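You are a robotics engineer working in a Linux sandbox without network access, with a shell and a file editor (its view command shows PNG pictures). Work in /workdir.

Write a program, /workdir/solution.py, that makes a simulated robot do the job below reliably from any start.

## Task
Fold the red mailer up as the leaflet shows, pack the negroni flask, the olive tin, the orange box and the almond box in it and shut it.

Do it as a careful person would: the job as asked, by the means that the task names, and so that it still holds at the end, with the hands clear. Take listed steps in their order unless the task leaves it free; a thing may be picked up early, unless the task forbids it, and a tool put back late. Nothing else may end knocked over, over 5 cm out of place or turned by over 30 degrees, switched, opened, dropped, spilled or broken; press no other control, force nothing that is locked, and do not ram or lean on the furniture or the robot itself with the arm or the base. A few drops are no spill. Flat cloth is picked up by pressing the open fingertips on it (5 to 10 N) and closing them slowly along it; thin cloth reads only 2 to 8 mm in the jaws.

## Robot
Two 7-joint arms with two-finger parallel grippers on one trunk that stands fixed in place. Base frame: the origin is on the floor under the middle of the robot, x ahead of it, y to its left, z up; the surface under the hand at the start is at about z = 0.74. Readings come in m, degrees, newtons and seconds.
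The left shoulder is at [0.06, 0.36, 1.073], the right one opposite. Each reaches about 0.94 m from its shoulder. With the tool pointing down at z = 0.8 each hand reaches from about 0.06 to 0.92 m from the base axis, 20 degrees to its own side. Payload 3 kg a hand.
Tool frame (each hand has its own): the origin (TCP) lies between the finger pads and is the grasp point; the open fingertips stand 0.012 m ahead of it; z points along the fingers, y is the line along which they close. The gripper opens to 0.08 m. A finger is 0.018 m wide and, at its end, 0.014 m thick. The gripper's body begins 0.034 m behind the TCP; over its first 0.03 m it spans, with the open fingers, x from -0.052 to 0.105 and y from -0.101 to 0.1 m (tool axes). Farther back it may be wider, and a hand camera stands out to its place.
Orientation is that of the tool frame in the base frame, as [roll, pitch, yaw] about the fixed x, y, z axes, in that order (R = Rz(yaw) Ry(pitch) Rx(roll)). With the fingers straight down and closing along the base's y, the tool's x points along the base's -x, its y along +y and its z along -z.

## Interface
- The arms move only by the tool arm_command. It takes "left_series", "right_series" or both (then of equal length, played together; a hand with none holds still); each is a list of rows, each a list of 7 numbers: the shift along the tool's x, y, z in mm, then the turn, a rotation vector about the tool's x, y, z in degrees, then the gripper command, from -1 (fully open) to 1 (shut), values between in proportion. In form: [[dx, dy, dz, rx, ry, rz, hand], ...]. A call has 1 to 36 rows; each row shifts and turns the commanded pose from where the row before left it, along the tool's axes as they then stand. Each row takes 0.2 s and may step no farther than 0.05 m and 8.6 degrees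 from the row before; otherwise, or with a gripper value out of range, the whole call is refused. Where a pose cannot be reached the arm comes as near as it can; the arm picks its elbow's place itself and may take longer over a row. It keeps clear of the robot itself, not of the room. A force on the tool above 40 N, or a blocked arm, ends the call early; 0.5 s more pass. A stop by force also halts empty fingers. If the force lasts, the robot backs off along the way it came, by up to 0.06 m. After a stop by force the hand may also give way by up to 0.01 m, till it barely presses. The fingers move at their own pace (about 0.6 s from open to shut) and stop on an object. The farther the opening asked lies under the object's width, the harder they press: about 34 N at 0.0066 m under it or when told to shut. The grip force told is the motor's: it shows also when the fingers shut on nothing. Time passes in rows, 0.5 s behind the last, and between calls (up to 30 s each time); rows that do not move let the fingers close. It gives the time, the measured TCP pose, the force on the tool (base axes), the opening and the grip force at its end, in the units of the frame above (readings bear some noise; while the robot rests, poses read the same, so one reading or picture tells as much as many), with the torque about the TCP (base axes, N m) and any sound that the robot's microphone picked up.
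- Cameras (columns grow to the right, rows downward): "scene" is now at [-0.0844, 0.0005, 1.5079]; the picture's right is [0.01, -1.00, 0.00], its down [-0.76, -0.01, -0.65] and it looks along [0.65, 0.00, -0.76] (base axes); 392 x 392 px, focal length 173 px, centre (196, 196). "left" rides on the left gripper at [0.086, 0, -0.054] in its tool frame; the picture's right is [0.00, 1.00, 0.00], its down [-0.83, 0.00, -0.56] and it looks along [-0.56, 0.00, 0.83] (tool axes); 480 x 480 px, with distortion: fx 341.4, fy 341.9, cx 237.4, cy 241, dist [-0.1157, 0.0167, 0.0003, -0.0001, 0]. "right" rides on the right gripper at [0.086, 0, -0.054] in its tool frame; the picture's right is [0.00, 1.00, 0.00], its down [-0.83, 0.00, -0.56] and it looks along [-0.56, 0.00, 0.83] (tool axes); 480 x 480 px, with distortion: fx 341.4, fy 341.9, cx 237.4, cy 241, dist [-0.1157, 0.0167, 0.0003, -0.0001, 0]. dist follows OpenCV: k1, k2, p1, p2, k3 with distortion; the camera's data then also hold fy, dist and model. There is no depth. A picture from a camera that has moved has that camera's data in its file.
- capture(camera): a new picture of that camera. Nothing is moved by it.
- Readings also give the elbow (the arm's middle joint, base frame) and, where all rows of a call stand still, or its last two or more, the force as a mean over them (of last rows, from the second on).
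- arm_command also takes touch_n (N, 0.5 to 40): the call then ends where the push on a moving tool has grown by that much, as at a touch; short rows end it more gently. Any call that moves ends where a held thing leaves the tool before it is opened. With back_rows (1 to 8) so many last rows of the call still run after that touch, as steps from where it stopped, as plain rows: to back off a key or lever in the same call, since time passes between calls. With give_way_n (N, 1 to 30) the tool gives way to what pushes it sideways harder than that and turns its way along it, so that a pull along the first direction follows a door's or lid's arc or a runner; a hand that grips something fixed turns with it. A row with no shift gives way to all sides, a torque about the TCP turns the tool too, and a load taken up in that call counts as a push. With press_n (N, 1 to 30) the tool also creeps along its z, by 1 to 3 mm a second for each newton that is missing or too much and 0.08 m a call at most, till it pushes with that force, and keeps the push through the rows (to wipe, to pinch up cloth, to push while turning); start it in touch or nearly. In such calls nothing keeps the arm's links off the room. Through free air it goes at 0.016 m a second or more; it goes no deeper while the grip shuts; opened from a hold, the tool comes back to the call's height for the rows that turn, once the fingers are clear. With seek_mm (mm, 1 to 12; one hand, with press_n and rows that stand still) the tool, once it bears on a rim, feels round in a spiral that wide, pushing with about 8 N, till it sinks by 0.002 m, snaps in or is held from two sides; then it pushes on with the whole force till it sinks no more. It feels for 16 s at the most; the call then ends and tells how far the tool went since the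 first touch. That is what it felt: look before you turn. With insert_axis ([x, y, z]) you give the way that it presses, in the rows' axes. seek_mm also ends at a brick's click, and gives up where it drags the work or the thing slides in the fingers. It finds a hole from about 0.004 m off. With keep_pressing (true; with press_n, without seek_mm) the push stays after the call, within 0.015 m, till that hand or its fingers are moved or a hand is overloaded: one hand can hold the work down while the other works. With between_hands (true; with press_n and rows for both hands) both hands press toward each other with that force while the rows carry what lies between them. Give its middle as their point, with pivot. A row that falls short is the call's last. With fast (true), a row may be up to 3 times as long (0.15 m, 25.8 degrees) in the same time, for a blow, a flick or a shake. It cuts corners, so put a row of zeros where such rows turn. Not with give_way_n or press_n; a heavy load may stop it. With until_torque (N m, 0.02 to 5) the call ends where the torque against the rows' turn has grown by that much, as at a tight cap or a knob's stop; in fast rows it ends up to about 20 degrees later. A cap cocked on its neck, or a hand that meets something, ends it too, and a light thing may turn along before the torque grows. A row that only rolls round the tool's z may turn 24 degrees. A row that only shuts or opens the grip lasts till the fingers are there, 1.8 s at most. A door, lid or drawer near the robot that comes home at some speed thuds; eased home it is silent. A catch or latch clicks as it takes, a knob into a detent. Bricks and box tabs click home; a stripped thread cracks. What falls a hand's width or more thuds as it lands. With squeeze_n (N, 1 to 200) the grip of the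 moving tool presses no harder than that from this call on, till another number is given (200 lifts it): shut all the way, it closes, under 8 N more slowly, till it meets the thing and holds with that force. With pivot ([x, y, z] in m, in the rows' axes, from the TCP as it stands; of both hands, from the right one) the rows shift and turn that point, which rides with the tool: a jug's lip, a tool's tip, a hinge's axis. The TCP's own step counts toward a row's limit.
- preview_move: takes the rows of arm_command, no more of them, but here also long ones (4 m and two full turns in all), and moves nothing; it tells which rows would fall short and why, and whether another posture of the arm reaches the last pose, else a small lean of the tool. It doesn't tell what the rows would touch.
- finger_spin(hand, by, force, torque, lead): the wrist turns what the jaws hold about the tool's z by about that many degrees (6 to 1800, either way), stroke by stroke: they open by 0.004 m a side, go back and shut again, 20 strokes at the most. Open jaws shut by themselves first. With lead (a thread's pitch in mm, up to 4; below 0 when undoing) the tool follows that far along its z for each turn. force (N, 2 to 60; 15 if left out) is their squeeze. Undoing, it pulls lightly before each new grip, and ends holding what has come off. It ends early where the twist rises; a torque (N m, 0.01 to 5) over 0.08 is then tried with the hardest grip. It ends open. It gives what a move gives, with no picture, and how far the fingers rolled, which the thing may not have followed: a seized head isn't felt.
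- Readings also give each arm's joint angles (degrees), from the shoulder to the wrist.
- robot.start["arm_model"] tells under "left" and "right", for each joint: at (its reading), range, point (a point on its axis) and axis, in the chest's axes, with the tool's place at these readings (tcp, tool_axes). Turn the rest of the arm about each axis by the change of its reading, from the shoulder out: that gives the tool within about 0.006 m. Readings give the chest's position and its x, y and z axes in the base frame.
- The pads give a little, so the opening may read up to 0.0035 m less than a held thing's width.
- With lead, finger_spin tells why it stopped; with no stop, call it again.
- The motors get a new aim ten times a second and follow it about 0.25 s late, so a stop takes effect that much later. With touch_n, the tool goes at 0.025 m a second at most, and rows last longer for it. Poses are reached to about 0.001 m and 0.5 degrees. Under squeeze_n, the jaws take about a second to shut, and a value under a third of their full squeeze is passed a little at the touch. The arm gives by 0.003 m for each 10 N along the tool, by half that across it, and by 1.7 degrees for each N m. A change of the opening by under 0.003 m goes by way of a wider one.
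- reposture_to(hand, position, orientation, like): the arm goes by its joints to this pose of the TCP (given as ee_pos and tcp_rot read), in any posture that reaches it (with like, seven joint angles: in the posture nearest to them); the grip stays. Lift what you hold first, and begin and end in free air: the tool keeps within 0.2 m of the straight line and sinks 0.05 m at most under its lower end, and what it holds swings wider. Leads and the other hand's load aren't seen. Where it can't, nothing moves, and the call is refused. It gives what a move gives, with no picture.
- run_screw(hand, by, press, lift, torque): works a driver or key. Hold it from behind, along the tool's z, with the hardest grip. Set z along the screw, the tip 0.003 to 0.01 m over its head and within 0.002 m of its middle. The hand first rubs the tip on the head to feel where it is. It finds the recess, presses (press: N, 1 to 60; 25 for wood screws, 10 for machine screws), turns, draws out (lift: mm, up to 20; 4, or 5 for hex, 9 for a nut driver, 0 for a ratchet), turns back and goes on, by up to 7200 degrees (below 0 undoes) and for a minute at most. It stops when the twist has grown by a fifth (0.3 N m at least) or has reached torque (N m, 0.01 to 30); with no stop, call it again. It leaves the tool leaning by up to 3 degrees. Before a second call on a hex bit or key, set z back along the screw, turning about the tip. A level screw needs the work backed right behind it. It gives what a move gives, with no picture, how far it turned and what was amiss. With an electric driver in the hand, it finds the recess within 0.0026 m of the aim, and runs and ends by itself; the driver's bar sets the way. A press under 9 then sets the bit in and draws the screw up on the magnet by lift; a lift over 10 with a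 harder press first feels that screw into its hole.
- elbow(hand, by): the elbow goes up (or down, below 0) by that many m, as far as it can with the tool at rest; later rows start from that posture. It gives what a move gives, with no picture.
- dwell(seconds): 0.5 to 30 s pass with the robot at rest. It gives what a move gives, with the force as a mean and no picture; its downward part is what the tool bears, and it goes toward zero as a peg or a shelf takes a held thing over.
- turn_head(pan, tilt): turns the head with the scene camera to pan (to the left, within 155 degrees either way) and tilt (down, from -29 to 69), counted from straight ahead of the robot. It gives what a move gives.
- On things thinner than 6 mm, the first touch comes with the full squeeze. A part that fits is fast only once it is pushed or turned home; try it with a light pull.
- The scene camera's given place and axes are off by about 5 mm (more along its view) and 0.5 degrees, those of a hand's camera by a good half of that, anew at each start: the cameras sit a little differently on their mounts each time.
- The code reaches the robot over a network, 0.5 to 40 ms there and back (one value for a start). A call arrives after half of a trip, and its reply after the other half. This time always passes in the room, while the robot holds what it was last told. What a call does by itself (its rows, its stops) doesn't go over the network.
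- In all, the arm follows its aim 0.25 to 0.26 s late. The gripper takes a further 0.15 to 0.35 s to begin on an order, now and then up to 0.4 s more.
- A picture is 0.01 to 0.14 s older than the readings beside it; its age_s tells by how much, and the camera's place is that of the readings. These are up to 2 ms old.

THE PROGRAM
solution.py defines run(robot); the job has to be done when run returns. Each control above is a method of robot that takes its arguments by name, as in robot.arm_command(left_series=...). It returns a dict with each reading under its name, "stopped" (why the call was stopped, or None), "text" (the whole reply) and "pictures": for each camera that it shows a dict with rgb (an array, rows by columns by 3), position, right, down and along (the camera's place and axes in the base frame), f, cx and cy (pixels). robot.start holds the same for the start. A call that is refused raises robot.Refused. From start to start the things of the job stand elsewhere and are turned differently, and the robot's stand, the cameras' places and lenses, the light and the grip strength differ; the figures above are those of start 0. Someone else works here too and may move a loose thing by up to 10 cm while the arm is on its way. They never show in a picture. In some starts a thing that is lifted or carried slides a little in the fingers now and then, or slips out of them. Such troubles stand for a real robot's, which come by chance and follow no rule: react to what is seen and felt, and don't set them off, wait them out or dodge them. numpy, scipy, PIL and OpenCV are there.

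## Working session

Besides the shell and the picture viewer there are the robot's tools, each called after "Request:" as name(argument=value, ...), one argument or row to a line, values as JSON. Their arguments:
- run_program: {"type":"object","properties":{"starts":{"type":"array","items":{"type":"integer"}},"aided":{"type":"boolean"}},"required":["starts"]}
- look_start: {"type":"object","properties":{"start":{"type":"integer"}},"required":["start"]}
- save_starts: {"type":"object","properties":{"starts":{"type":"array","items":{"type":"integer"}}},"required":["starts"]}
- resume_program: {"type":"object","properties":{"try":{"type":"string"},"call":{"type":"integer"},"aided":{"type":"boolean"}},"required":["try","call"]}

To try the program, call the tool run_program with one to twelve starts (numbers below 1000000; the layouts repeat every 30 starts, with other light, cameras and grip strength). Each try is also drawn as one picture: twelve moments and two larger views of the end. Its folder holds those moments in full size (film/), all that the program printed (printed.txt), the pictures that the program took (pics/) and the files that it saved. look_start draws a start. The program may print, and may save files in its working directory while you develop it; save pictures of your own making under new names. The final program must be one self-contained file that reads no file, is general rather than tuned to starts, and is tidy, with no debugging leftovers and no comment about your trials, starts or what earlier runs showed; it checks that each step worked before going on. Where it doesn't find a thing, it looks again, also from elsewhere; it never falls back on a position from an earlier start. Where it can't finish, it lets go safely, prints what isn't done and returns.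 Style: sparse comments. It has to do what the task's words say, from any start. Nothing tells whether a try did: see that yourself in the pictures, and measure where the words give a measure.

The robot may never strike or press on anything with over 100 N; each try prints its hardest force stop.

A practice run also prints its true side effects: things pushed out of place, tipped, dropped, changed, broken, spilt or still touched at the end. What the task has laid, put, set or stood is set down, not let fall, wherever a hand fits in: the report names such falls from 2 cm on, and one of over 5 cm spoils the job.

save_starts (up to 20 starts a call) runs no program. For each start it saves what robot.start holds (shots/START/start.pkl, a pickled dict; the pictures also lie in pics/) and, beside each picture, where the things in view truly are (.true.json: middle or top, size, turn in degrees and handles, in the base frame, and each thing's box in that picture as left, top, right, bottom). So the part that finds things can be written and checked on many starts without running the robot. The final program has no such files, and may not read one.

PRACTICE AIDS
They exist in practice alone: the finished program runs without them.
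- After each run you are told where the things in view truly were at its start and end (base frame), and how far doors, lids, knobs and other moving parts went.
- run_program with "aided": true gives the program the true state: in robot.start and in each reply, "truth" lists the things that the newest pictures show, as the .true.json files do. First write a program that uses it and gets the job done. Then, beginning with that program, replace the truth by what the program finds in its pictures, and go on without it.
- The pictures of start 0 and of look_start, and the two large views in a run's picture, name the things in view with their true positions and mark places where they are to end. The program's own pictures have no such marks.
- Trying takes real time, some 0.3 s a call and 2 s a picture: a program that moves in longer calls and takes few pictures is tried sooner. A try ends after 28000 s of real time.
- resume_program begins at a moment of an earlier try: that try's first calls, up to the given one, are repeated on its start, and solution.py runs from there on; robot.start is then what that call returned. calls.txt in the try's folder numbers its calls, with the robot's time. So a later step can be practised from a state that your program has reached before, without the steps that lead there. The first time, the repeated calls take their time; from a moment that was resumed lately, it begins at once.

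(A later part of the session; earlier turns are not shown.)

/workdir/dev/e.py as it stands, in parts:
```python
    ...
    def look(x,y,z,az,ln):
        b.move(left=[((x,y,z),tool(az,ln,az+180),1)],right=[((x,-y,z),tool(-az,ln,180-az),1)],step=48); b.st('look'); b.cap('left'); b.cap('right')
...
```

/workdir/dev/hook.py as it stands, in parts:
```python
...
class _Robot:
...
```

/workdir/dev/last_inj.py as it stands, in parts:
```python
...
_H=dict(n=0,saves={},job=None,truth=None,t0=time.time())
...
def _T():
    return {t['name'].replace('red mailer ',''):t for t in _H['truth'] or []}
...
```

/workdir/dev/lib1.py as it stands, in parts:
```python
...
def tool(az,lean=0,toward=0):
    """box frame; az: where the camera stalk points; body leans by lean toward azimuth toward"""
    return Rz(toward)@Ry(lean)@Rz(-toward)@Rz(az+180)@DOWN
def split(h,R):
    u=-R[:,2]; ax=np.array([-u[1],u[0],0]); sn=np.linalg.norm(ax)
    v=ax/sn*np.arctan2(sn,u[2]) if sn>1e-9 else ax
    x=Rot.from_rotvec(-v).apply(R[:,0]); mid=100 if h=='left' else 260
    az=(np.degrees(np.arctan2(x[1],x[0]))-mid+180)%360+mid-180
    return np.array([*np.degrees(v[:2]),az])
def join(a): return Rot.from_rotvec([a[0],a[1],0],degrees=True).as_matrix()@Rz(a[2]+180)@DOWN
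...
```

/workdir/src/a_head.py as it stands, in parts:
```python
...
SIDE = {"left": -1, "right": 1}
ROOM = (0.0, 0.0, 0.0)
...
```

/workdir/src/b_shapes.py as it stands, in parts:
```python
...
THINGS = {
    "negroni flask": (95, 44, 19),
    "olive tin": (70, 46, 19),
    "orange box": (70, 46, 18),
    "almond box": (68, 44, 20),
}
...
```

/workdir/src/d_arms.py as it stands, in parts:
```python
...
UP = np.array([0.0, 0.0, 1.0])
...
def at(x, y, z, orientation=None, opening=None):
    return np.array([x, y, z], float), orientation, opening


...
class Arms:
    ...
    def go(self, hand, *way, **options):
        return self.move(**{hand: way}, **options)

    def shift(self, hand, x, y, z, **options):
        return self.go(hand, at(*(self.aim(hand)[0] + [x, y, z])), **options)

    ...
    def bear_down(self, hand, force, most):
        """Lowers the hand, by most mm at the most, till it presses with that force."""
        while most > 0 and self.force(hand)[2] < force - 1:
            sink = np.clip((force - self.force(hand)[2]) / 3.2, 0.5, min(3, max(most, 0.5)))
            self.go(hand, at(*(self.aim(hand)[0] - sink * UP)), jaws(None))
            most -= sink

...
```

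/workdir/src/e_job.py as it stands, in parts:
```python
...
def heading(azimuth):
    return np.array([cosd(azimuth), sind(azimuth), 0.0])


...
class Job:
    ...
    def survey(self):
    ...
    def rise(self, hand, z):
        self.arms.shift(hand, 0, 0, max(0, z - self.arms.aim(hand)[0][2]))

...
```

View /workdir/dev/v.png

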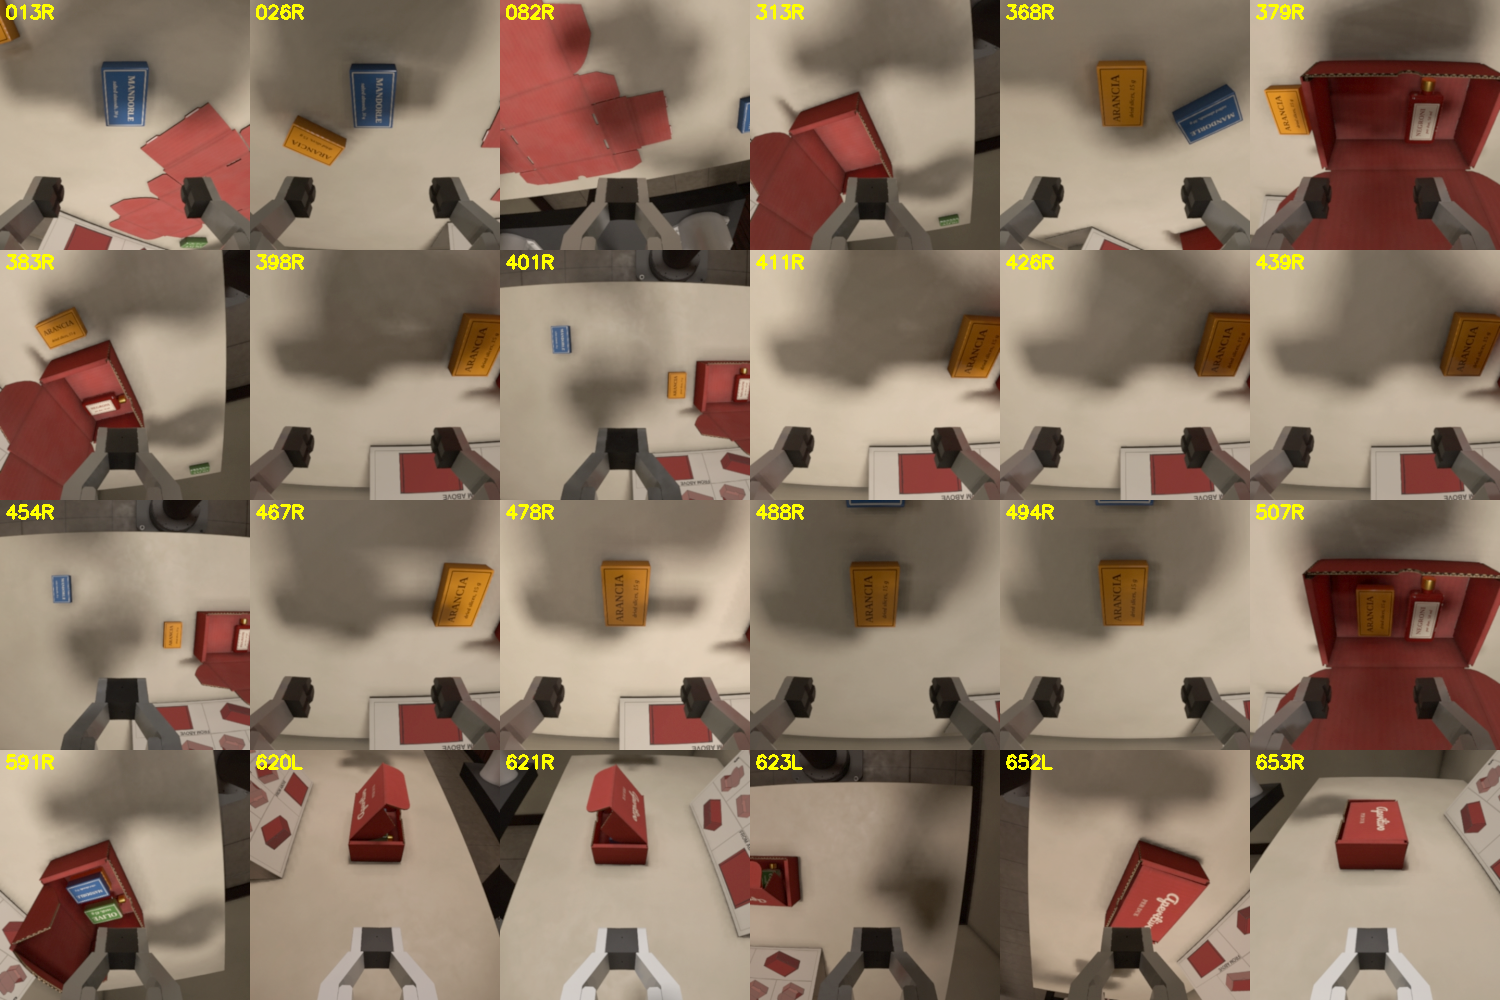

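```bash
cd /workdir; python3 - <<'E'
def show(d,k):
    L=[l.split() for l in open(f'runs/{d}/calls.txt')]
    t0=0;out=[]
    for l in L:
        n,t=int(l[0]),float(l[1])
        out.append(f"{l[3][:3].replace('arm','')}{t-t0:.1f}"); t0=t
    print(d,' '.join(out[-k:]))
show('106_start225',66)
for s in (220,221,222,223,224,226): show(f'106_start{s}',30)
E
ls runs/106_start225/film; grep -h -A30 "STEP 10" runs/103_start173/trace.txt | cut -c1-200; for f in runs/10[013]_*/trace.txt; do grep -h "shut:" $f | grep -B1 -m1 "ease_off" | head -1 | cut -c1-120; done
```

```text
106_start225 0.7 1.9 1.7 5.7 cap0.0 cap0.0 6.6 1.3 2.2 0.9 0.9 0.9 0.9 2.5 0.9 1.7 5.0 2.2 2.8 2.8 1.7 0.9 0.9 1.1 0.8 1.7 2.6 2.1 1.1 1.5 rep1.9 rep2.3 3.5 cap0.0 cap0.0 3.6 cap0.0 cap0.0 6.8 1.3 2.1 0.9 1.0 0.9 2.3 1.7 2.0 1.7 2.8 2.3 1.7 1.0 0.9 0.9 0.9 0.9 0.9 0.9 1.3 0.9 1.1 0.8 1.7 2.6 cap0.0 cap0.0
106_start220 cap0.0 cap0.0 6.6 1.3 2.2 0.9 0.9 2.5 1.0 1.7 4.8 1.7 2.8 2.3 1.7 0.9 1.0 0.9 0.9 0.9 0.9 1.0 1.1 0.9 1.1 0.7 1.7 2.7 cap0.0 cap0.0
106_start221 1.3 1.9 0.9 0.9 1.0 0.9 2.6 1.7 5.6 0.7 1.2 1.8 2.7 2.2 1.7 1.0 0.9 0.9 1.0 0.9 0.9 1.0 1.1 0.9 1.2 0.7 1.7 2.7 cap0.0 cap0.1
106_start222 1.0 5.7 cap0.0 cap0.1 6.6 1.3 1.9 0.9 1.0 0.9 2.3 1.8 5.5 1.7 2.8 2.6 1.8 0.9 1.0 0.9 0.9 1.0 0.9 0.9 1.2 0.7 1.7 2.7 cap0.0 cap0.1
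106_start223 4.9 cap0.1 cap0.0 7.3 2.1 2.3 0.9 1.0 0.9 2.5 1.8 5.7 1.7 2.8 2.4 1.8 0.9 0.9 1.0 0.9 0.9 0.9 1.0 0.9 1.1 0.8 1.7 2.6 cap0.1 cap0.0
106_start224 0.9 4.9 cap0.0 cap0.1 6.6 1.3 2.2 0.9 0.9 0.9 1.0 2.5 1.7 5.0 1.7 2.7 2.4 1.7 1.0 0.9 0.9 0.9 1.0 1.0 1.1 0.8 1.7 2.6 cap0.0 cap0.0
106_start226 1.0 5.0 cap0.0 cap0.0 6.6 2.1 1.8 0.9 0.9 0.9 2.3 1.7 4.8 1.7 2.7 2.4 1.7 0.9 0.9 0.9 0.9 0.9 1.0 1.1 1.1 0.7 2.4 2.6 cap0.1 cap0.0
00_0s.png
01_36s.png
02_71s.png
03_109s.png
04_160s.png
05_227s.png
06_323s.png
07_448s.png
08_617s.png
09_720s.png
10_849s.png
11_956s.png
== STEP 10 shut the lid call 375 real 962s robot 661s
376 shut:1478 L[51 61 229]F[0 0 0]w56 R[115 11 81]F[0 0 0]w0 box[1 -1 0]+0t0 
377 shut:1480 L[53 62 216]F[1 0 -1]w56 R[96 10 81]F[0 0 1]w0 box[1 -1 0]+0t0 
378 shut:1481 R[96 10 71]F[0 0 1]w0 box[1 -1 0]+0t0 
379 shut:1482 R[95 10 71]F[1 -2 8]w0 box[1 -1 0]+0t0 row=90 
380 shut:1482 R[95 10 71]F[2 -3 10]w0 box[1 -1 0]+0t0 
381 shut:1484 L[53 62 172]F[0 0 2]w56 R[95 10 71]F[1 -3 10]w0 box[1 -1 0]+0t0 l=-5 tf=98 
382 shut:1484 L[53 51 172]F[0 -1 2]w40 R[95 10 71]F[2 -1 10]w0 box[1 -1 0]+0t0 l=-3 
383 shut:1484 L[52 -23 109]F[0 -3 5]w41 R[95 11 71]F[2 -2 9]w0 box[1 -1 0]+0t0 bw=91 l=49 tf=110 
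384 shut:1485 L[52 -23 109]F[0 -2 6]w41 R[95 11 71]F[1 -1 9]w0 box[1 -1 0]+0t0 
385 shut:1485 L[52 -23 109]F[1 -2 5]w41 R[95 11 70]F[2 -3 12]w0 box[0 -1 0]+0t0 
386 shut:1485 L[52 -18 108]F[0 -2 3]w48 R[95 11 70]F[3 -3 13]w0 box[0 -1 0]+0t0 l=46 
387 shut:1485 L[53 -29 74]F[-1 -6 7]w49 R[95 11 70]F[2 -2 12]w0 box[0 0 0]+0t0 l=74 
388 shut:1487 L[53 -30 75]F[0 1 1]w80 R[95 12 70]F[2 -2 10]w0 box[0 0 0]+0t0 tf=101 
389 shut:1488 L[52 -28 60]F[-1 -1 3]w80 R[95 12 70]F[2 -1 12]w0 box[0 0 0]+0t0 l=83 tf=95 
390 shut:1489 L[52 -28 57]F[0 -1 3]w80 R[95 12 70]F[1 -2 12]w0 box[0 0 0]+0t0 l=88 tf=92 
391 shut:1489 L[52 -28 54]F[-1 -1 2]w80 R[95 12 70]F[1 -2 11]w0 box[0 0 0]+0t0 l=91 tf=88 
392 shut:1489 L[52 -28 53]F[0 -2 7]w80 R[95 12 70]F[0 -2 11]w0 box[0 0 0]+0t0 
393 shut:1489 L[52 -28 53]F[-3 -3 11]w80 R[95 12 70]F[1 -1 11]w0 box[0 0 0]+0t0 
394 shut:1489 L[53 -28 53]F[-2 -5 13]w80 R[95 12 70]F[1 0 12]w0 box[0 0 0]+0t0 
395 ease_off:1085<shut:1491 L[52 -28 53]F[0 -4 5]w80 R[95 12 70]F[1 -2 12]w0 box[0 0 0]+0t0 
396 ease_off:1086<shut:1491 L[52 -25 122]F[1 0 0]w80 R[95 12 70]F[1 -2 11]w0 box[0 0 0]+0t0 
397 ease_off:1085<shut:1492 R[94 12 74]F[0 0 0]w0 box[0 0 0]+0t0 
398 ease_off:1086<shut:1492 R[95 12 82]F[0 0 0]w0 box[0 0 0]+0t0 
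399 shut:1493 R[299 0 128]F[1 -1 0]w0 box[0 0 0]+0t0 
400 shut:1494 L[-134 -100 215]F[0 0 1]w0 box[0 0 0]+0t0 
 LOC 402 lid [59, 77, 90, 89] n=2 err[0.2 0.4]-0.1 l=88 t=87
== DONE call 402 real 1032s robot 706s
385 shut:1475 L[58 -28 54]F[-1 -4 14]w80 R[95 11 70]F[0 0 10]w0 box[0 0 0]+0t0 
448 shut:1475 L[58 -28 54]F[-3 -4 14]w79 R[96 11 69]F[1 0 10]w0 box[-1 0 0]+0t0 
417 shut:1475 L[57 -26 53]F[-4 -3 14]w80 R[96 12 69]F[1 0 9]w0 box[-1 -1 0]-0t0 
379 shut:1475 L[58 -27 54]F[-2 -4 14]w80 R[94 12 71]F[1 -1 13]w0 box[0 -1 0]+0t0 
368 shut:1475 L[58 -28 54]F[-1 -4 13]w80 R[95 11 71]F[1 0 9]w0 box[0 0 0]-0t0 
375 shut:1475 L[58 -28 54]F[-3 -3 15]w80 R[95 11 70]F[1 1 8]w0 box[0 1 0]+0t0 
399 shut:1475 L[59 -27 54]F[0 -5 14]w80 R[95 11 70]F[0 0 12]w0 box[0 0 0]+1t0 
382 shut:1475 L[58 -27 54]F[-3 -4 14]w80 R[95 11 71]F[0 1 10]w0 box[0 0 0]+0t0 
368 shut:1475 L[59 -28 54]F[-2 -5 13]w80 R[94 11 71]F[1 1 10]w0 box[1 -1 0]-0t0 
383 shut:1489 L[52 -27 53]F[-4 -3 14]w79 R[95 11 69]F[0 1 6]w0 box[-1 -1 0]+0t0 
413 shut:1489 L[52 -28 53]F[-2 -4 14]w80 R[96 11 70]F[0 0 13]w0 box[0 0 0]+0t0 
394 shut:1489 L[53 -28 53]F[-2 -5 13]w80 R[95 12 70]F[1 0 12]w0 box[0 0 0]+0t0 
372 shut:1489 L[53 -28 53]F[-2 -3 14]w80 R[94 11 71]F[1 0 14]w0 box[1 -1 0]-0t0 
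```

```bash
cd /workdir; cat > dev/xd.py <<'E'

def run(robot):
    robot=_Robot(robot); job=_H['job']=Job(robot); arms=job.arms
    job.survey(); arms.frame=ROOM
    for name in THINGS:
        hand='left' if job.things[name][1]>0 else 'right'; m=SIDE[hand]; az=-90*m; way=heading(az)
        x,y,_=job.things[name]
        arms.go(hand,at(x,y,130,tool(180,4),0)); job.look(hand)
        c=lambda: np.array(_T()[name]['centre'])*1000*[1,1,0]
        out=[]
        for key,R,lift,force in (('flat',tool(180),0,5),('f12',tool(180,12),2,5),('diag20',tool(180,20,180+45*m),6,5),('diag20/2',tool(180,20,180+45*m),6,2.5),('side20',tool(180,20,az),5,5),
                            ('o28',tool(az+180,28,az),4,5),('o58',tool(az+180,58,az),7.6,5),('o58/10',tool(az+180,58,az),7.6,10)):
            p0=c(); place=p0+(THINGS[name][2]+lift)*UP
            try:
                arms.go(hand,at(*(place+40*UP),R,0),at(*(place+8*UP)),step=25)
                arms.go(hand,at(*(place-5*UP)),step=3,touch_n=2)
                arms.bear_down(hand,force,4); f0=arms.force(hand)
                arms.shift(hand,*(20*way),step=8); f1=arms.force(hand)
                arms.shift(hand,0,0,40)
                out.append(f"{key}: {(c()-p0)@way:.0f}mm N{f0[2]:.0f}>{f1[2]:.0f} T{-f1@way:.1f}")
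            except Failed as e:
                out.append(f'{key}: {str(e)[:40]}'); arms.shift(hand,0,0,40)
        print(name,'; '.join(out)); job.rise(hand,130)
E
SCENE=0 EXP=dev/xd.py dev/b
```

```text
(no output)
```

Request:
run_program(
  starts=[222],
  aided=true,
)

```text
start 222: the program ran to its end; ended at 248 s after 208 calls; force stops 0; side effects: none; picture: runs/107_start222/film.png
truly, at the start (base frame, m): red mailer middle [0.505, 0.055, 0.741], turned -107.0 degrees; negroni flask middle [0.6, 0.336, 0.749], turned 157.0 degrees; red mailer inside top [0.509, 0.053, 0.743], turned -107.0 degrees; olive tin middle [0.757, 0.274, 0.749], turned -150.0 degrees; orange box middle [0.639, -0.25, 0.749], turned 51.0 degrees; almond box middle [0.459, -0.272, 0.75], turned -121.0 degrees; red mailer left inner wall middle [0.562, 0.239, 0.741], turned to 0.0 degrees (shut 90.0, open 0.0); red mailer left wall top middle [0.552, 0.208, 0.741], turned to 0.0 degrees (shut 90.0, open 0.0); red mailer left outer wall middle [0.543, 0.177, 0.741], turned to -0.0 degrees (shut 90.0, open 0.0); red mailer left back ear middle [0.624, 0.145, 0.741], turned to 0.0 degrees (shut 90.0, open 0.0); red mailer left front ear middle [0.457, 0.196, 0.741], turned to -0.0 degrees (shut 90.0, open 0.0); red mailer right back ear middle [0.553, -0.087, 0.741], turned to 0.0 degrees (shut 90.0, open 0.0); red mailer right lid wing middle [0.642, -0.101, 0.741], turned to 0.0 degrees (shut 90.0, open 0.0); red mailer right inner wall middle [0.449, -0.13, 0.741], turned to 0.0 degrees (shut 90.0, open 0.0); red mailer right wall top middle [0.458, -0.099, 0.741], turned to 0.0 degrees (shut 90.0, open 0.0); red mailer left lid wing middle [0.706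, 0.107, 0.741], turned to 0.0 degrees (shut 90.0, open 0.0)
truly, at the end (base frame, m): red mailer middle [0.505, 0.055, 0.741], turned -107.0 degrees; negroni flask middle [0.606, 0.488, 0.749], turned 156.0 degrees; red mailer inside top [0.509, 0.053, 0.743], turned -107.0 degrees; olive tin middle [0.758, 0.43, 0.749], turned -150.0 degrees; orange box middle [0.639, -0.381, 0.749], turned 51.0 degrees; almond box middle [0.458, -0.426, 0.75], turned -121.0 degrees; red mailer left inner wall middle [0.562, 0.239, 0.741], turned to 0.0 degrees (shut 90.0, open 0.0); red mailer right inner wall middle [0.449, -0.13, 0.741], turned to 0.0 degrees (shut 90.0, open 0.0); red mailer left back ear middle [0.624, 0.145, 0.741], turned to 0.0 degrees (shut 90.0, open 0.0); red mailer left lid wing middle [0.706, 0.107, 0.741], turned to 0.0 degrees (shut 90.0, open 0.0); red mailer right wall top middle [0.458, -0.099, 0.741], turned to 0.0 degrees (shut 90.0, open 0.0); red mailer left outer wall middle [0.543, 0.177, 0.741], turned to -0.0 degrees (shut 90.0, open 0.0); red mailer right back ear middle [0.553, -0.087, 0.741], turned to 0.0 degrees (shut 90.0, open 0.0); leaflet middle [0.948, 0.099, 0.873], turned -92.0 degrees; red mailer right outer wall middle [0.468, -0.068, 0.741], turned to -0.0 degrees (shut 90.0, open 0.0); red mailer right lid wing middle [0.642, -0.101, 0.741], turned to 0.0 degrees (shut 90.0, open 0.0)
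truly, parts that move: red mailer left inner wall turns from 90 (shut) to 0 (open) degrees: 0 at the start, 0 to 0 on the way, 0 at the end; red mailer left wall top turns from 90 (shut) to 0 (open) degrees: 0 at the start, 0 to 0 on the way, 0 at the end; red mailer left outer wall turns from 90 (shut) to 0 (open) degrees: -0 at the start, -0 to -0 on the way, -0 at the end; red mailer left back ear turns from 90 (shut) to 0 (open) degrees: 0 at the start, 0 to 0 on the way, 0 at the end; red mailer left front ear turns from 90 (shut) to 0 (open) degrees: -0 at the start, -0 to -0 on the way, -0 at the end; red mailer right back ear turns from 90 (shut) to 0 (open) degrees: 0 at the start, 0 to 0 on the way, 0 at the end; red mailer right lid wing turns from 90 (shut) to 0 (open) degrees: 0 at the start, 0 to 0 on the way, 0 at the end; red mailer right inner wall turns from 90 (shut) to 0 (open) degrees: 0 at the start, 0 to 0 on the way, 0 at the end
negroni flask flat: 19mm N7>5 T1.5; f12: 19mm N6>3 T-0.3; diag20: 19mm N5>5 T1.0; diag20/2: 17mm N3>0 T1.2; side20: 21mm N5>4 T0.9; o28: 19mm N5>4 T0.3; o58: 19mm N6>6 T1.9; o58/10: 19mm N11>11 T2.8
olive tin flat: 19mm N4>6 T2.5; f12: 20mm N5>6 T0.9; diag20: 19mm N4>6 T2.0; diag20/2: 20mm N2>3 T1.4; side20: 21mm N4>3 T0.9; o28: 20mm N4>5 T0.5; o58: 18mm N5>5 T1.6; o58/10: 19mm N10>8 T2.3
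orange box flat: 14mm N5>3 T1.0; f12: 20mm N4>5 T0.9; diag20: 20mm N4>5 T1.0; diag20/2: 9mm N2>2 T0.8; side20: 21mm N4>5 T2.0; o28: 20mm N5>8 T2.4; o58: 8mm N7>6 T2.4; o58/10: 19mm N11>10 T0.6
almond box flat: 20mm N6>2 T0.5; f12: 19mm N7>3 T1.3; diag20: 21mm N5>4 T0.8; diag20/2: 16mm N4>2 T1.7; side20: 20mm N6>10 T3.0; o28: 19mm N7>8 T3.7; o58: 19mm N8>4 T1.6; o58/10: 20mm N12>9 T1.8
```

```bash
cd /workdir; cp dev/final_104.py solution.py
```

```text
(no output)
```

```bash
cd /workdir && cmp solution.py dev/final_104.py && echo same && diff -r src src_104 && echo srcsame; wc -l src/*.py solution.py; cat dev/b
```

```text
same
srcsame
    64 src/a_head.py
    95 src/b_shapes.py
   305 src/c_vision.py
   185 src/d_arms.py
   863 src/e_job.py
  1512 solution.py
  3024 total
#!/bin/bash
# b [last step] [run step]   builds the dev solution; "b final" builds the plain one
cd /workdir; cat src/[a-e]_*.py > solution.py
[ "$1" = final ] && exit
cat dev/hook.py >> solution.py
echo "LAST=${1:-99}; SCENE=${SCENE:-1}; RESUME=None" >> solution.py
if [ -n "$2" ]; then python3 -c "
import pickle,glob,sys
s=pickle.load(open(glob.glob('runs/$2*/state.pkl')[0],'rb'))[$3]; print('resume at call',s['n'],file=sys.stderr)
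print('RESUME=%r'%pickle.dumps(($3,s)).hex())" >> solution.py; fi
[ -n "$EXP" ] && cat $EXP >> solution.py
python3 -c "exec(open('solution.py').read())"
```

```bash
cd /workdir && cat src/e_job.py | head -520
```

```text
# ---------------------------------------------------------------- hand poses at the mailer
# m is 1 on the mailer's right side and -1 on its left.

def mirrored(m, azimuth):
    return azimuth if m > 0 else 180 - azimuth


def heading(azimuth):
    return np.array([cosd(azimuth), sind(azimuth), 0.0])


def on_blank(spot, azimuth, cant, middle, turn, z):
    """A fingertip's corner on a spot, given from the blank's middle, which turns with it."""
    azimuth += turn
    return middle + rz(turn) @ spot - 5 * heading(azimuth) + z * UP, tool(azimuth, 12, azimuth + cant), 0


def behind_flap(crease, azimuth, angle, radius, lean):
    """The shut fingertips' corner on the outer face of a flap that opens toward azimuth."""
    out = heading(azimuth)
    corner = (np.array([*crease, 1.5]) + out * (radius * cosd(angle) + 1.5 * sind(angle))
              + UP * (radius * sind(angle) - 1.5 * cosd(angle)))
    return corner + 9 * (out * cosd(lean) - UP * sind(lean)), tool(azimuth, lean), 0


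def under_tuck(angle, depth):
    """The tuck flap's edge rests that far up the side of the shut, slanting fingers."""
    y = 59 + 224 * cosd(angle) - depth * sind(55) + 9 * cosd(55)
    z = 224 * sind(angle) - depth * cosd(55) - 9 * sind(55)
    return at(-40, y, z, tool(90, 55), 0)


def from_side(m, x, y, z, lean, opening):
    """The hand reaches in from the side, camera uppermost, fingers closing along Y."""
    return at(m * x, y, z, tool(mirrored(m, 180), lean, mirrored(m, 0)), opening)


def behind_side(m, angle, roll, radius, lean, azimuth):
    """A fingertip's edge on the inner wall, which is bent by roll against the outer wall."""
    top = np.array([98.3, 1.5]) + 59.2 * heading(angle)[:2]
    point = top + radius * heading(angle + roll)[:2] + 1.5 * heading(angle + roll - 90)[:2]
    half = 9 * abs(cosd(azimuth)) + 14 * abs(sind(azimuth))
    x, z = point + half * np.sign(180 - lean - angle - roll) * heading(-lean)[:2]
    return at(m * x, -10, z, tool(mirrored(m, azimuth), lean, mirrored(m, 0)), 0)


def astride_side(m, x, z, lean, opening):
    """The fingers close along X, with the edge of the inner one at x, z."""
    return at(m * (x + opening / 2 * cosd(lean)), -5, z - opening / 2 * sind(lean),
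              tool(270, lean, mirrored(m, 0)), opening)


def lid_flap_grip(angle, opening):
    """How far out along an upright lid's flap, and at what Y, the hand bends it to angle."""
    y = 57.5 - 38 * sind(angle) + 1.5 * cosd(angle) + opening / 2
    return 38 * cosd(angle) + 1.5 * sind(angle), y + np.interp(angle, [70, 95], [14, 3])


def astride_tuck(angle, opening, further):
    """One finger behind the lid, which is shut as far as angle, while the other bends the tuck flap in."""
    flap = angle + np.interp(angle, [30, 55, 66, 78], [98, 110, 110, 104])
    radius = np.interp(angle, [45, 55, 60, 78], [30, 33, 33, 20])
    y = 59 - 114.3 * sind(angle) - radius * sind(flap) + 1.5 * cosd(flap)
    z = 62.1 + 114.3 * cosd(angle) + radius * cosd(flap) + 1.5 * sind(flap)
    middle, tilt = further + opening / 2, np.interp(angle, [5, 40], [-8, 10])
    return at(52, y + middle * cosd(tilt), z + middle * sind(tilt), rx(tilt) @ tool(180, 6), opening)


def turned(grip, about, rotation, shift=(0, 0, 0)):
    place, R = grip
    return np.array(about) + rotation @ (place - about) + shift, rotation @ R, None


# ---------------------------------------------------------------- the job

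# x, y, z, azimuth and lean of the left hand; the right one mirrors it
SURVEY = [(520, 300, 365, 180, 22), (690, 310, 300, 180, 15), (600, 200, 260, 70, 5)]
SECOND_SURVEY = [(470, 420, 300, 120, 15), (700, 400, 300, 170, 28), (540, 170, 330, 150, 15)]
PACKING = [("negroni flask", -33, 0), ("orange box", 33, 0), ("olive tin", -35, 19), ("almond box", 35, 18)]
PRESS_SPOTS = [(m * x, y, 0) for x, y in ((128, 0), (40, -88), (40, 175)) for m in (-1, 1)]
WORK_X = 595
CLEAR_Y = 400
GOES = 3


class Job:
    def __init__(self, robot):
        self.robot, self.arms = robot, Arms(robot)
        self.white, self.mounts = {}, {hand: np.zeros(6) for hand in HANDS}
        self.edge = self.span = self.mailer = None
        self.folds, self.things = {}, {}

    def steps(self):
        """What is done, how, and which fold it makes."""
        return [
            ("find the mailer and the things", self.survey, None),
            ("clear room for folding", self.clear_room, None),
            ("fold the front wall", self.fold_front, "front"),
            ("fold the back wall", self.fold_back, "back"),
            ("fold the right side", lambda: self.fold_side("right"), "right outer"),
            ("fold the left side", lambda: self.fold_side("left"), "left outer"),
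            ("pack the four things", self.pack, None),
            ("fold the lid's tuck flap", self.fold_tuck, "tuck"),
            ("fold the lid's right wing", lambda: self.fold_wing("right"), None),
            ("fold the lid's left wing", lambda: self.fold_wing("left"), None),
            ("shut the lid", self.shut, "lid"),
        ]

    def made(self, fold):
        return fold is not None and self.folds.get(fold, 0) >= FOLDS[fold][0]

    def carry_out(self, action, fold):
        for go in range(1, GOES + 1):
            try:
                if go > 1 and self.mailer is not None:
                    self.take_stock(fold)
                # A lid that only looks shut from above is pressed again.
                if fold == "lid" or not self.made(fold):
                    action()
                if fold and not self.made(fold):
                    raise Failed(f"the {fold} panel doesn't stay folded")
                return
            except (Failed, self.robot.Refused) as error:
                print(f"Trouble: {error}")
                self.let_go()
                if go == GOES:
                    raise

    def let_go(self):
        """Both hands back off at once, so that a springy panel can't shove the mailer about."""
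        arms = self.arms

        def release(hand):
            arms.renew_aim(hand)
            if arms.aims[hand][2] == 0 and any(self.holds(hand, name) for name in self.things):
                self.set_down(hand, 8, arms.opening(hand) + 8)
            if arms.opening(hand) > 1.2:
                arms.go(hand, jaws(min(80, arms.opening(hand) + 32)), *PAUSE, *PAUSE)

        def back_off(*hands):
            aims = {hand: arms.aim(hand) for hand in hands}
            arms.move(**{hand: [at(*(place - 80 * R[:, 2]))] for hand, (place, R) in aims.items()}, step=10)

        arms.frame = ROOM
        for action, *arguments in ([(release, hand) for hand in HANDS] + [(back_off, *HANDS)]
                                   + [(self.rise, hand, 330) for hand in HANDS]):
            try:
                action(*arguments)
            except (Failed, self.robot.Refused) as error:
                print(f"Trouble while letting go: {error}")

    def take_stock(self, fold):
        x, y, z, azimuth, lean = SURVEY[0]
        for hand, m in SIDE.items():
            self.arms.reposture(hand, at(x, -m * y, z, tool(azimuth, -lean)))
        views = self.look_over_table([(np.clip(self.mailer[0], 450, 600), 330, 230, 270, 68), SURVEY[0]])
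        self.locate(views, fold, *(wall for wall in ("front", "back") if self.made(wall) and wall != fold))
        self.note_things(views, list(self.things))
        self.clear_room()

    # -------- looking

    def look(self, *hands):
        views = []
        for hand in hands or HANDS:
            picture = self.robot.capture(camera=hand)["pictures"][hand]
            view = View(hand, picture, self.arms.opening(hand), self.white.get(hand))
            self.white[hand], view.mount = view.white, self.mounts[hand]
            views.append(view)
        return views

    def look_over_table(self, stations):
        self.arms.frame = ROOM
        views = []
        for x, y, z, azimuth, lean in stations:
            self.arms.move(left=[at(x, y, z, tool(azimuth, -lean), 0)],
                           right=[at(x, -y, z, tool(-azimuth, -lean), 0)], step=48)
            views += self.look()
        return views

    def find_blank(self, views, calibrate=False):
        pose, _, quality = fit_mailer(views, search_blank(views), {})
        if calibrate:
            pose, _, quality = fit_mailer(views, pose, {}, calibrate=True, reaches=(9, 6, 4, 3))
        if quality < 0.6:
            return False
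        self.mailer = pose
        self.mounts.update({view.hand: view.mount for view in views})
        return True

    def locate(self, views, fold, *loose):
        """Measures the mailer's pose, which becomes the arms' frame, the fold's state and the loose angles."""
        states = FOLDS[fold][1] if fold else [{}]

        def best(poses):
            fits = [fit_mailer(views, pose, {**self.folds, **state}, (*loose, *state))
                    for pose in poses for state in states]
            return max(fits, key=lambda fit: fit[2] + 2 * overlap(views, *fit[:2]))

        for ring, turns in ((0, [0]), (22, [0]), (50, [-10, 10]), (90, [-10, 10])):
            rough = best(np.add(self.mailer, ring * heading(way) + turn * UP)
                         for way in range(0, 360, 60 if ring else 360) for turn in turns)
            pose, folds, quality = best(rough[:1])
            if quality > 0.58:
                self.arms.frame = self.mailer = pose
                self.folds = folds
                return
        raise Failed("the mailer doesn't look as it should")

    def note_things(self, views, names):
        hidden = mailer_solids(self.mailer, self.folds)
        found = {name: find_thing(views, name, hidden) for name in names}
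        self.things.update({name: pose for name, pose in found.items() if pose is not None})
        return [name for name in names if found[name] is None]

    def search_things(self, names, stations=SURVEY + SECOND_SURVEY):
        """Returns those that can't be found from anywhere."""
        for station in stations:
            names = names and self.note_things(self.look_over_table([station]), names)
        return names

    def find_again(self, name):
        if self.search_things([name]):
            raise Failed(f"can't find the {name}")

    def survey(self):
        views = []
        for stations in (SURVEY, SECOND_SURVEY):
            views += self.look_over_table(stations)
            table = find_table(views[:2] + views[6:8])
            if table and self.find_blank(views, calibrate=True):
                self.edge, self.span = table
                for name in self.search_things(self.note_things(views, THINGS), SECOND_SURVEY):
                    self.find_again(name)
                return
        raise Failed("can't find the blank or the table's edge")

    # -------- handling the four things

    def rise(self, hand, z):
        self.arms.shift(hand, 0, 0, max(0, z - self.arms.aim(hand)[0][2]))

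    def drag(self, hand, name, azimuth, distance, lean):
        """Presses on the thing and draws it toward azimuth."""
        arms, way = self.arms, heading(azimuth)
        place = np.array([*self.things[name][:2], THINGS[name][2] + 9 * sind(lean)]) + 6 * way
        arms.go(hand, at(*(place + 100 * way + 90 * UP), tool(azimuth + 180, lean, azimuth), 0))
        arms.go(hand, at(*(place + 60 * way + 15 * UP)), at(*(place + 12 * UP)), step=25)
        arms.go(hand, at(*(place - 4 * UP)), step=3, touch_n=3)
        arms.bear_down(hand, 5, 3)
        arms.shift(hand, *(distance * way), step=8)
        arms.shift(hand, 0, 0, 90)
        self.things[name] = self.things[name] + distance * way

    def make_free(self, hand, name):
        """Drags a thing that lies out of reach or close to the mailer's walls. Tells if it did."""
        place = self.things[name] * [1, 1, 0]
        inward = shoulder(hand) - place
        x, y, _ = to_local(self.mailer, place)
        if self.made("front") and abs(x) < 235 and abs(y) < 200:
            self.drag(hand, name, -90 * SIDE[hand], 265 - abs(x), 58)
        elif np.linalg.norm(inward) > 785:
            self.drag(hand, name, np.degrees(np.arctan2(*inward[1::-1])), np.linalg.norm(inward) - 740, 28)
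        else:
            return False
        return True

    def pick(self, name):
        """Returns the hand that now holds the thing, a little above the table."""
        arms = self.arms
        for _ in range(8):
            arms.frame = ROOM
            x, y, yaw = self.things[name]
            hand = "left" if y > 0 else "right"
            self.rise(hand, 100)
            if self.make_free(hand, name):
                continue
            middle = 180 + 25 * SIDE[hand]
            arms.go(hand, at(x, y, 115, tool(wrap(yaw - middle, 90) + middle, 4), 72), step=48)
            if self.note_things(self.look(hand), [name]):
                self.find_again(name)
                if np.hypot(*(self.things[name][:2] - [x, y])) > 6:
                    continue
                arms.go(hand, at(x, y, 115, tool(wrap(yaw - middle, 90) + middle, 4), 72), step=48)
            elif np.hypot(*(self.things[name][:2] - [x, y])) > 25:
                continue
            x, y, yaw = self.things[name]
            azimuth = lean_and_azimuth(hand, arms.aim(hand)[1])[2]
            arms.go(hand, at(x, y, 36, tool(azimuth + wrap(yaw - azimuth, 90), 4)))
            if arms.go(hand, at(x, y, 9), step=5, touch_n=5):
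                arms.go(hand, jaws(0), squeeze_n=200)
                arms.go(hand, *PAUSE)
                if self.holds(hand, name) and self.bring(hand, name, at(x, y, 36), step=14):
                    return hand
            arms.go(hand, jaws(76), *PAUSE)
        raise Failed(f"can't get hold of the {name}")

    def bring(self, hand, name, *way, **options):
        return self.arms.go(hand, *way, carrying=True, **options) and self.holds(hand, name)

    def holds(self, hand, name):
        return -5 < self.arms.opening(hand) - THINGS[name][1] < 3

    def set_down(self, hand, z, opening):
        """Lowers what the hand holds till it bears, near height z, and lets go."""
        arms = self.arms
        x, y, _ = arms.aim(hand)[0]
        arms.go(hand, at(x, y, z), step=4, touch_n=3, carrying=True)
        arms.go(hand, jaws(opening), *PAUSE, *PAUSE)

    def in_the_way(self, name):
        ys = to_room(self.things[name], thing_corners(name))[:, 1]
        return ys.max() > -CLEAR_Y and ys.min() < CLEAR_Y

    def free_place(self, name):
        left = self.things[name][1] > 0
        y = min(455, self.span[1] - 35) if left else max(-455, self.span[0] + 35)
        taken = [to_room(pose, thing_corners(other)) for other, pose in self.things.items()
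                 if other != name] + mailer_solids(self.mailer, self.folds)
        hulls = [cv2.convexHull(np.float32(solid[:, :2])) for solid in taken]
        near = to_room(self.edge, (0, y, 0))[0]
        for x in sorted(np.arange(near + 75, 790, 10), key=lambda x: abs(x - 540)):
            if all(cv2.pointPolygonTest(hull, (x + dx, y), True) < -62 for hull in hulls for dx in (-15, 15)):
                return x, y
        raise Failed(f"there is no room to put the {name} aside")

    def put_aside(self, name):
        arms = self.arms
        hand = self.pick(name)
        x, y = self.free_place(name)
        if self.bring(hand, name, at(x, y, 36, tool(180, 4)), step=30):
            self.set_down(hand, 8, 70)
            self.things[name] = np.array([x, y, 0])
        else:
            self.things[name] = np.array([*arms.aim(hand)[0][:2], 0])
            arms.go(hand, jaws(76), *PAUSE)
        self.rise(hand, 115)
        if self.note_things(self.look(hand), [name]):
            self.find_again(name)

    def clear_room(self):
        for _ in range(10):
            blocking = [name for name in self.things if self.in_the_way(name)]
            if not blocking:
                return
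            self.put_aside(max(blocking, key=lambda name: abs(self.things[name][1])))
        raise Failed("things keep lying in the way")

    # -------- the flat blank

    def look_at_blank(self, calibrate=False):
        arms = self.arms
        arms.frame = ROOM
        x, y, _ = to_room(self.mailer, MIDDLE)
        x, y = np.clip(x, 430, 640), np.clip(y, -110, 110)
        views = []
        for azimuth in (165, 15, 90) if calibrate else (90,):
            arms.move(left=[at(x + 50 * cosd(azimuth), y + 165, 215, tool(azimuth), 0)],
                      right=[at(x + 50 * cosd(azimuth), y - 165, 215, tool(-azimuth), 0)], step=48)
            views += self.look()
        if not (self.find_blank(views, calibrate) or self.find_blank(self.look_over_table(SURVEY))):
            raise Failed("can't find the blank")

    def plan_slide(self, via, goal, turn):
        """For each hand a spot on the blank and a way to lean, and how far the hands can turn it."""
        start, choices = to_room(self.mailer, MIDDLE), []
        for pair, share in itertools.product(itertools.permutations(PRESS_SPOTS, 2), (1, 0.6, 0.3)):
            spots = to_room(self.mailer, pair) - start
            if not 250 < np.linalg.norm(spots[0] - spots[1]) < 270:
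                continue
            skew = wrap(np.degrees(np.arctan2(*(spots[0] - spots[1])[1::-1])) - 90)
            stroke = share * (np.clip(skew + turn, -50, 50) - skew)
            grips, excess = {}, [0, abs(skew) - 55]
            for hand, spot in zip(HANDS, spots):
                for cant in (35, -35):
                    grips[hand] = spot, skew - 90 * SIDE[hand], cant * SIDE[hand]
                    poses = [on_blank(*grips[hand], *stop, 20) for stop in ((start, 0), (via, 0), (goal, stroke))]
                    farthest = max(stretch(hand, pose) for pose in poses)
                    if farthest < REACH - 30:
                        break
                excess += [farthest - REACH] + [25 - to_local(self.edge, pose[0])[0] for pose in poses]
            cost = abs(turn - stroke) + 0.1 * abs(skew) + 0.03 * np.linalg.norm(sum(spots)) + 20 * max(excess)
            choices.append((cost, grips, stroke))
        return min(choices, key=lambda choice: choice[0])[1:]

    def slide(self, via, goal, turn):
        """Both hands press on the blank, take its middle over via to goal and turn it meanwhile."""
        arms, start = self.arms, to_room(self.mailer, MIDDLE)
        grips, turn = self.plan_slide(via, goal, turn)

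        def both(*course):
            return {hand: [on_blank(*grips[hand], middle, turn * share, z) for middle, share, z in course]
                    for hand in HANDS}

        arms.move(**both((start, 0, 60), (start, 0, 14)))
        arms.move(**both((start, 0, 3)), step=2)
        try:
            arms.move(**both((via, 0, 3)), step=7)
            longest = max(np.linalg.norm(goal - via), 2.5 * abs(turn), 8)
            arms.move(**both(*[(via + (goal - via) * t, t, 3) for t in arc(0, longest, 6) / longest]))
            yaw = self.mailer[2] + turn
            self.mailer = np.array([*to_room((*goal[:2], yaw), -MIDDLE)[:2], yaw])
        except Failed as error:
            print(f"Sliding was cut short: {error}")
        arms.move(**{hand: [at(*arms.aim(hand)[0][:2], 40)] for hand in HANDS}, step=12)

    def bring_to_edge(self):
        yaw = self.edge[2] + 180
        hub = to_room(self.edge, (max(150, 530 - self.edge[0]), -25, 0))
        goal = to_room(self.edge, (max(47, 386 - self.edge[0]), min(-25, self.edge[0] - 455), 0))
        calibrated = False
        for _ in range(10):
            central = np.linalg.norm(to_room(self.mailer, MIDDLE) - hub) < 110
            self.look_at_blank(calibrate=central and not calibrated)
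            calibrated |= central
            middle, turn = to_room(self.mailer, MIDDLE), wrap(yaw - self.mailer[2])
            depth, across, _ = to_local(self.edge, middle) - to_local(self.edge, goal)
            if abs(turn) < 4 and abs(depth) < 9 and abs(across) < 25:
                return
            if abs(turn) < 25 and calibrated:
                self.slide(middle, goal + (goal - middle) * (0.1 + 3 / np.hypot(depth, across)), 1.2 * turn)
            else:
                self.slide(hub, hub, turn)
        raise Failed("the blank won't slide into place")

    # -------- front and back wall

    def hold_flat(self, hand, x, y, azimuth, lean, opening, force):
        arms, z = self.arms, CARD + 9 * sind(lean)
        arms.go(hand, at(x, y, z + 25, tool(azimuth, lean), opening), at(x, y, z + 6))
        arms.go(hand, at(x, y, z + 0.5), step=2.5)
        arms.go(hand, at(x, y, z - force / 4), step=1.6)
        arms.bear_down(hand, force, 3)

    def ease_off(self, hand, lift=25):
        place = self.arms.place(hand)
        self.arms.go(hand, at(*(place + 4 * UP)), step=4)
        self.arms.go(hand, at(*(place + lift * UP)))

    def fold_front(self):
        """The wall's end stands out over the table's edge, where a finger gets under it."""
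        arms = self.arms
        if self.folds.get("front", 0) < 10:
            self.bring_to_edge()
        for hand in HANDS:
            arms.reposture(hand)
        arms.frame = self.mailer
        x = to_local(self.edge, to_room(self.mailer, (0, -125, 0)))[0] + 31

        def push(angle, radius=50):
            crease = np.interp(angle, [15, 70], [x, 70]), -59
            return behind_flap(crease, 270, angle, radius, np.interp(angle, [60, 120], [18, 22]))

        arms.move(left=[at(x, -140, 60, tool(270, 18), 0)], right=[at(-10, 40, 60, tool(90, 33), 80)])
        self.hold_flat("right", -12, 15, 90, 33, 80, 18)
        arms.go("left", at(x, -138, 0), push(-18, 68), push(-18, 56), step=15)
        arms.go("left", *[push(a, np.interp(a, [-18, 40], [56, 50])) for a in arc(-18, 120, 7)])
        arms.go("left", *map(push, arc(120, 160, 4)))
        arms.wait(2)
        arms.go("left", *map(push, arc(160, 70, 9)))
        self.ease_off("right")
        arms.move(left=[at(x, -110, 100, None, 36), at(x, -110, 135)],
                  right=[at(-40, 100, 90, None, 0), at(-60, 200, 190, tool(90))])
        arms.reposture("left", at(-25, -62, 150, tool(180)))
        self.locate(self.look(), "front")

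    def pinch_front(self, hand, x, z, lean):
        """Takes the front wall as it leans and sets it upright."""
        arms, grip = self.arms, (np.array([x, -59, z]), tool(mirrored(SIDE[hand], 0), lean))
        outward, tip = max(90 - self.folds["front"], 0), rx(-self.folds.pop("base", 0))
        place = turned(grip, (0, -59, 1.5), rx(outward))[0]
        place, R, _ = turned((place, rx(np.clip(outward, 8, 14)) @ grip[1]), (0, 59, 1.5), tip)
        arms.go(hand, (place - 55 * R[:, 2], R, 40), *PAUSE)
        arms.go(hand, at(*place), step=20)
        arms.go(hand, jaws(0), squeeze_n=200)
        arms.go(hand, at(*grip[0], grip[1]), step=3, turn=3)
        self.check_pinch(hand)
        self.folds["front"] = 90

    def check_pinch(self, hand):
        if not 1.2 < self.arms.opening(hand) < 4.5:
            raise Failed(f"the card isn't between the {hand} hand's fingers")

    def unpinch(self, hand):
        arms = self.arms
        arms.go(hand, jaws(55))
        place, R = arms.aim(hand)
        arms.go(hand, at(*(place - [0, 8, 0])), at(*(place - [0, 8, 0] - 60 * R[:, 2])))

    def carry(self, hand, goal):
        """Slides the pinched mailer to the goal pose."""
        arms, grip = self.arms, self.arms.aim(hand)
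        shift, turn = to_local(self.mailer, (*goal[:2], 0)), wrap(goal[2] - self.mailer[2])
        n = int(1.4 * max(abs(turn) / 5, np.linalg.norm(shift) / 25)) + 3
        shares = (1 - np.cos(np.linspace(0, np.pi, n + 1)[1:])) / 2
        arms.shift(hand, 0, 0, 2)
        try:
            arms.go(hand, *[turned(grip, (0, 0, 0), rz(turn * t), shift * t + 2 * UP) for t in shares], carrying=True)
        finally:
            place, R = arms.aims[hand][:2]
            yaw = np.degrees(np.arctan2(*(R @ grip[1].T)[1::-1, 0]))
            arms.frame = self.mailer = np.array([*(place - rz(yaw) @ grip[0])[:2], yaw])
        self.check_pinch(hand)
        arms.shift(hand, 0, 0, -2)

    def get_under_tuck(self):
        """Tilting the blank lifts the lid's far edge, so that the other hand gets under it."""
        arms = self.arms
        self.pinch_front("left", -25, 27, 0)
        arms.go("right", at(-60, 240, 160, tool(90), 0))
        self.carry("left", (max(to_room(self.edge, (47, 150, 0))[0], 425), 150, 180))
        grip, (under, R, _) = arms.aim("left"), under_tuck(20, 24)

        def tilted(angle, y, z):
            return turned(grip, (0, -59, 0), rx(angle), (0, y, z))

        try:
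            arms.move(left=[tilted(0, 0, 30), tilted(43, -8, 115)],
                      right=[at(*(under + [0, 50, 40]), R), at(*(under + [0, 50, 0]))])
            arms.wait(0.7)
```

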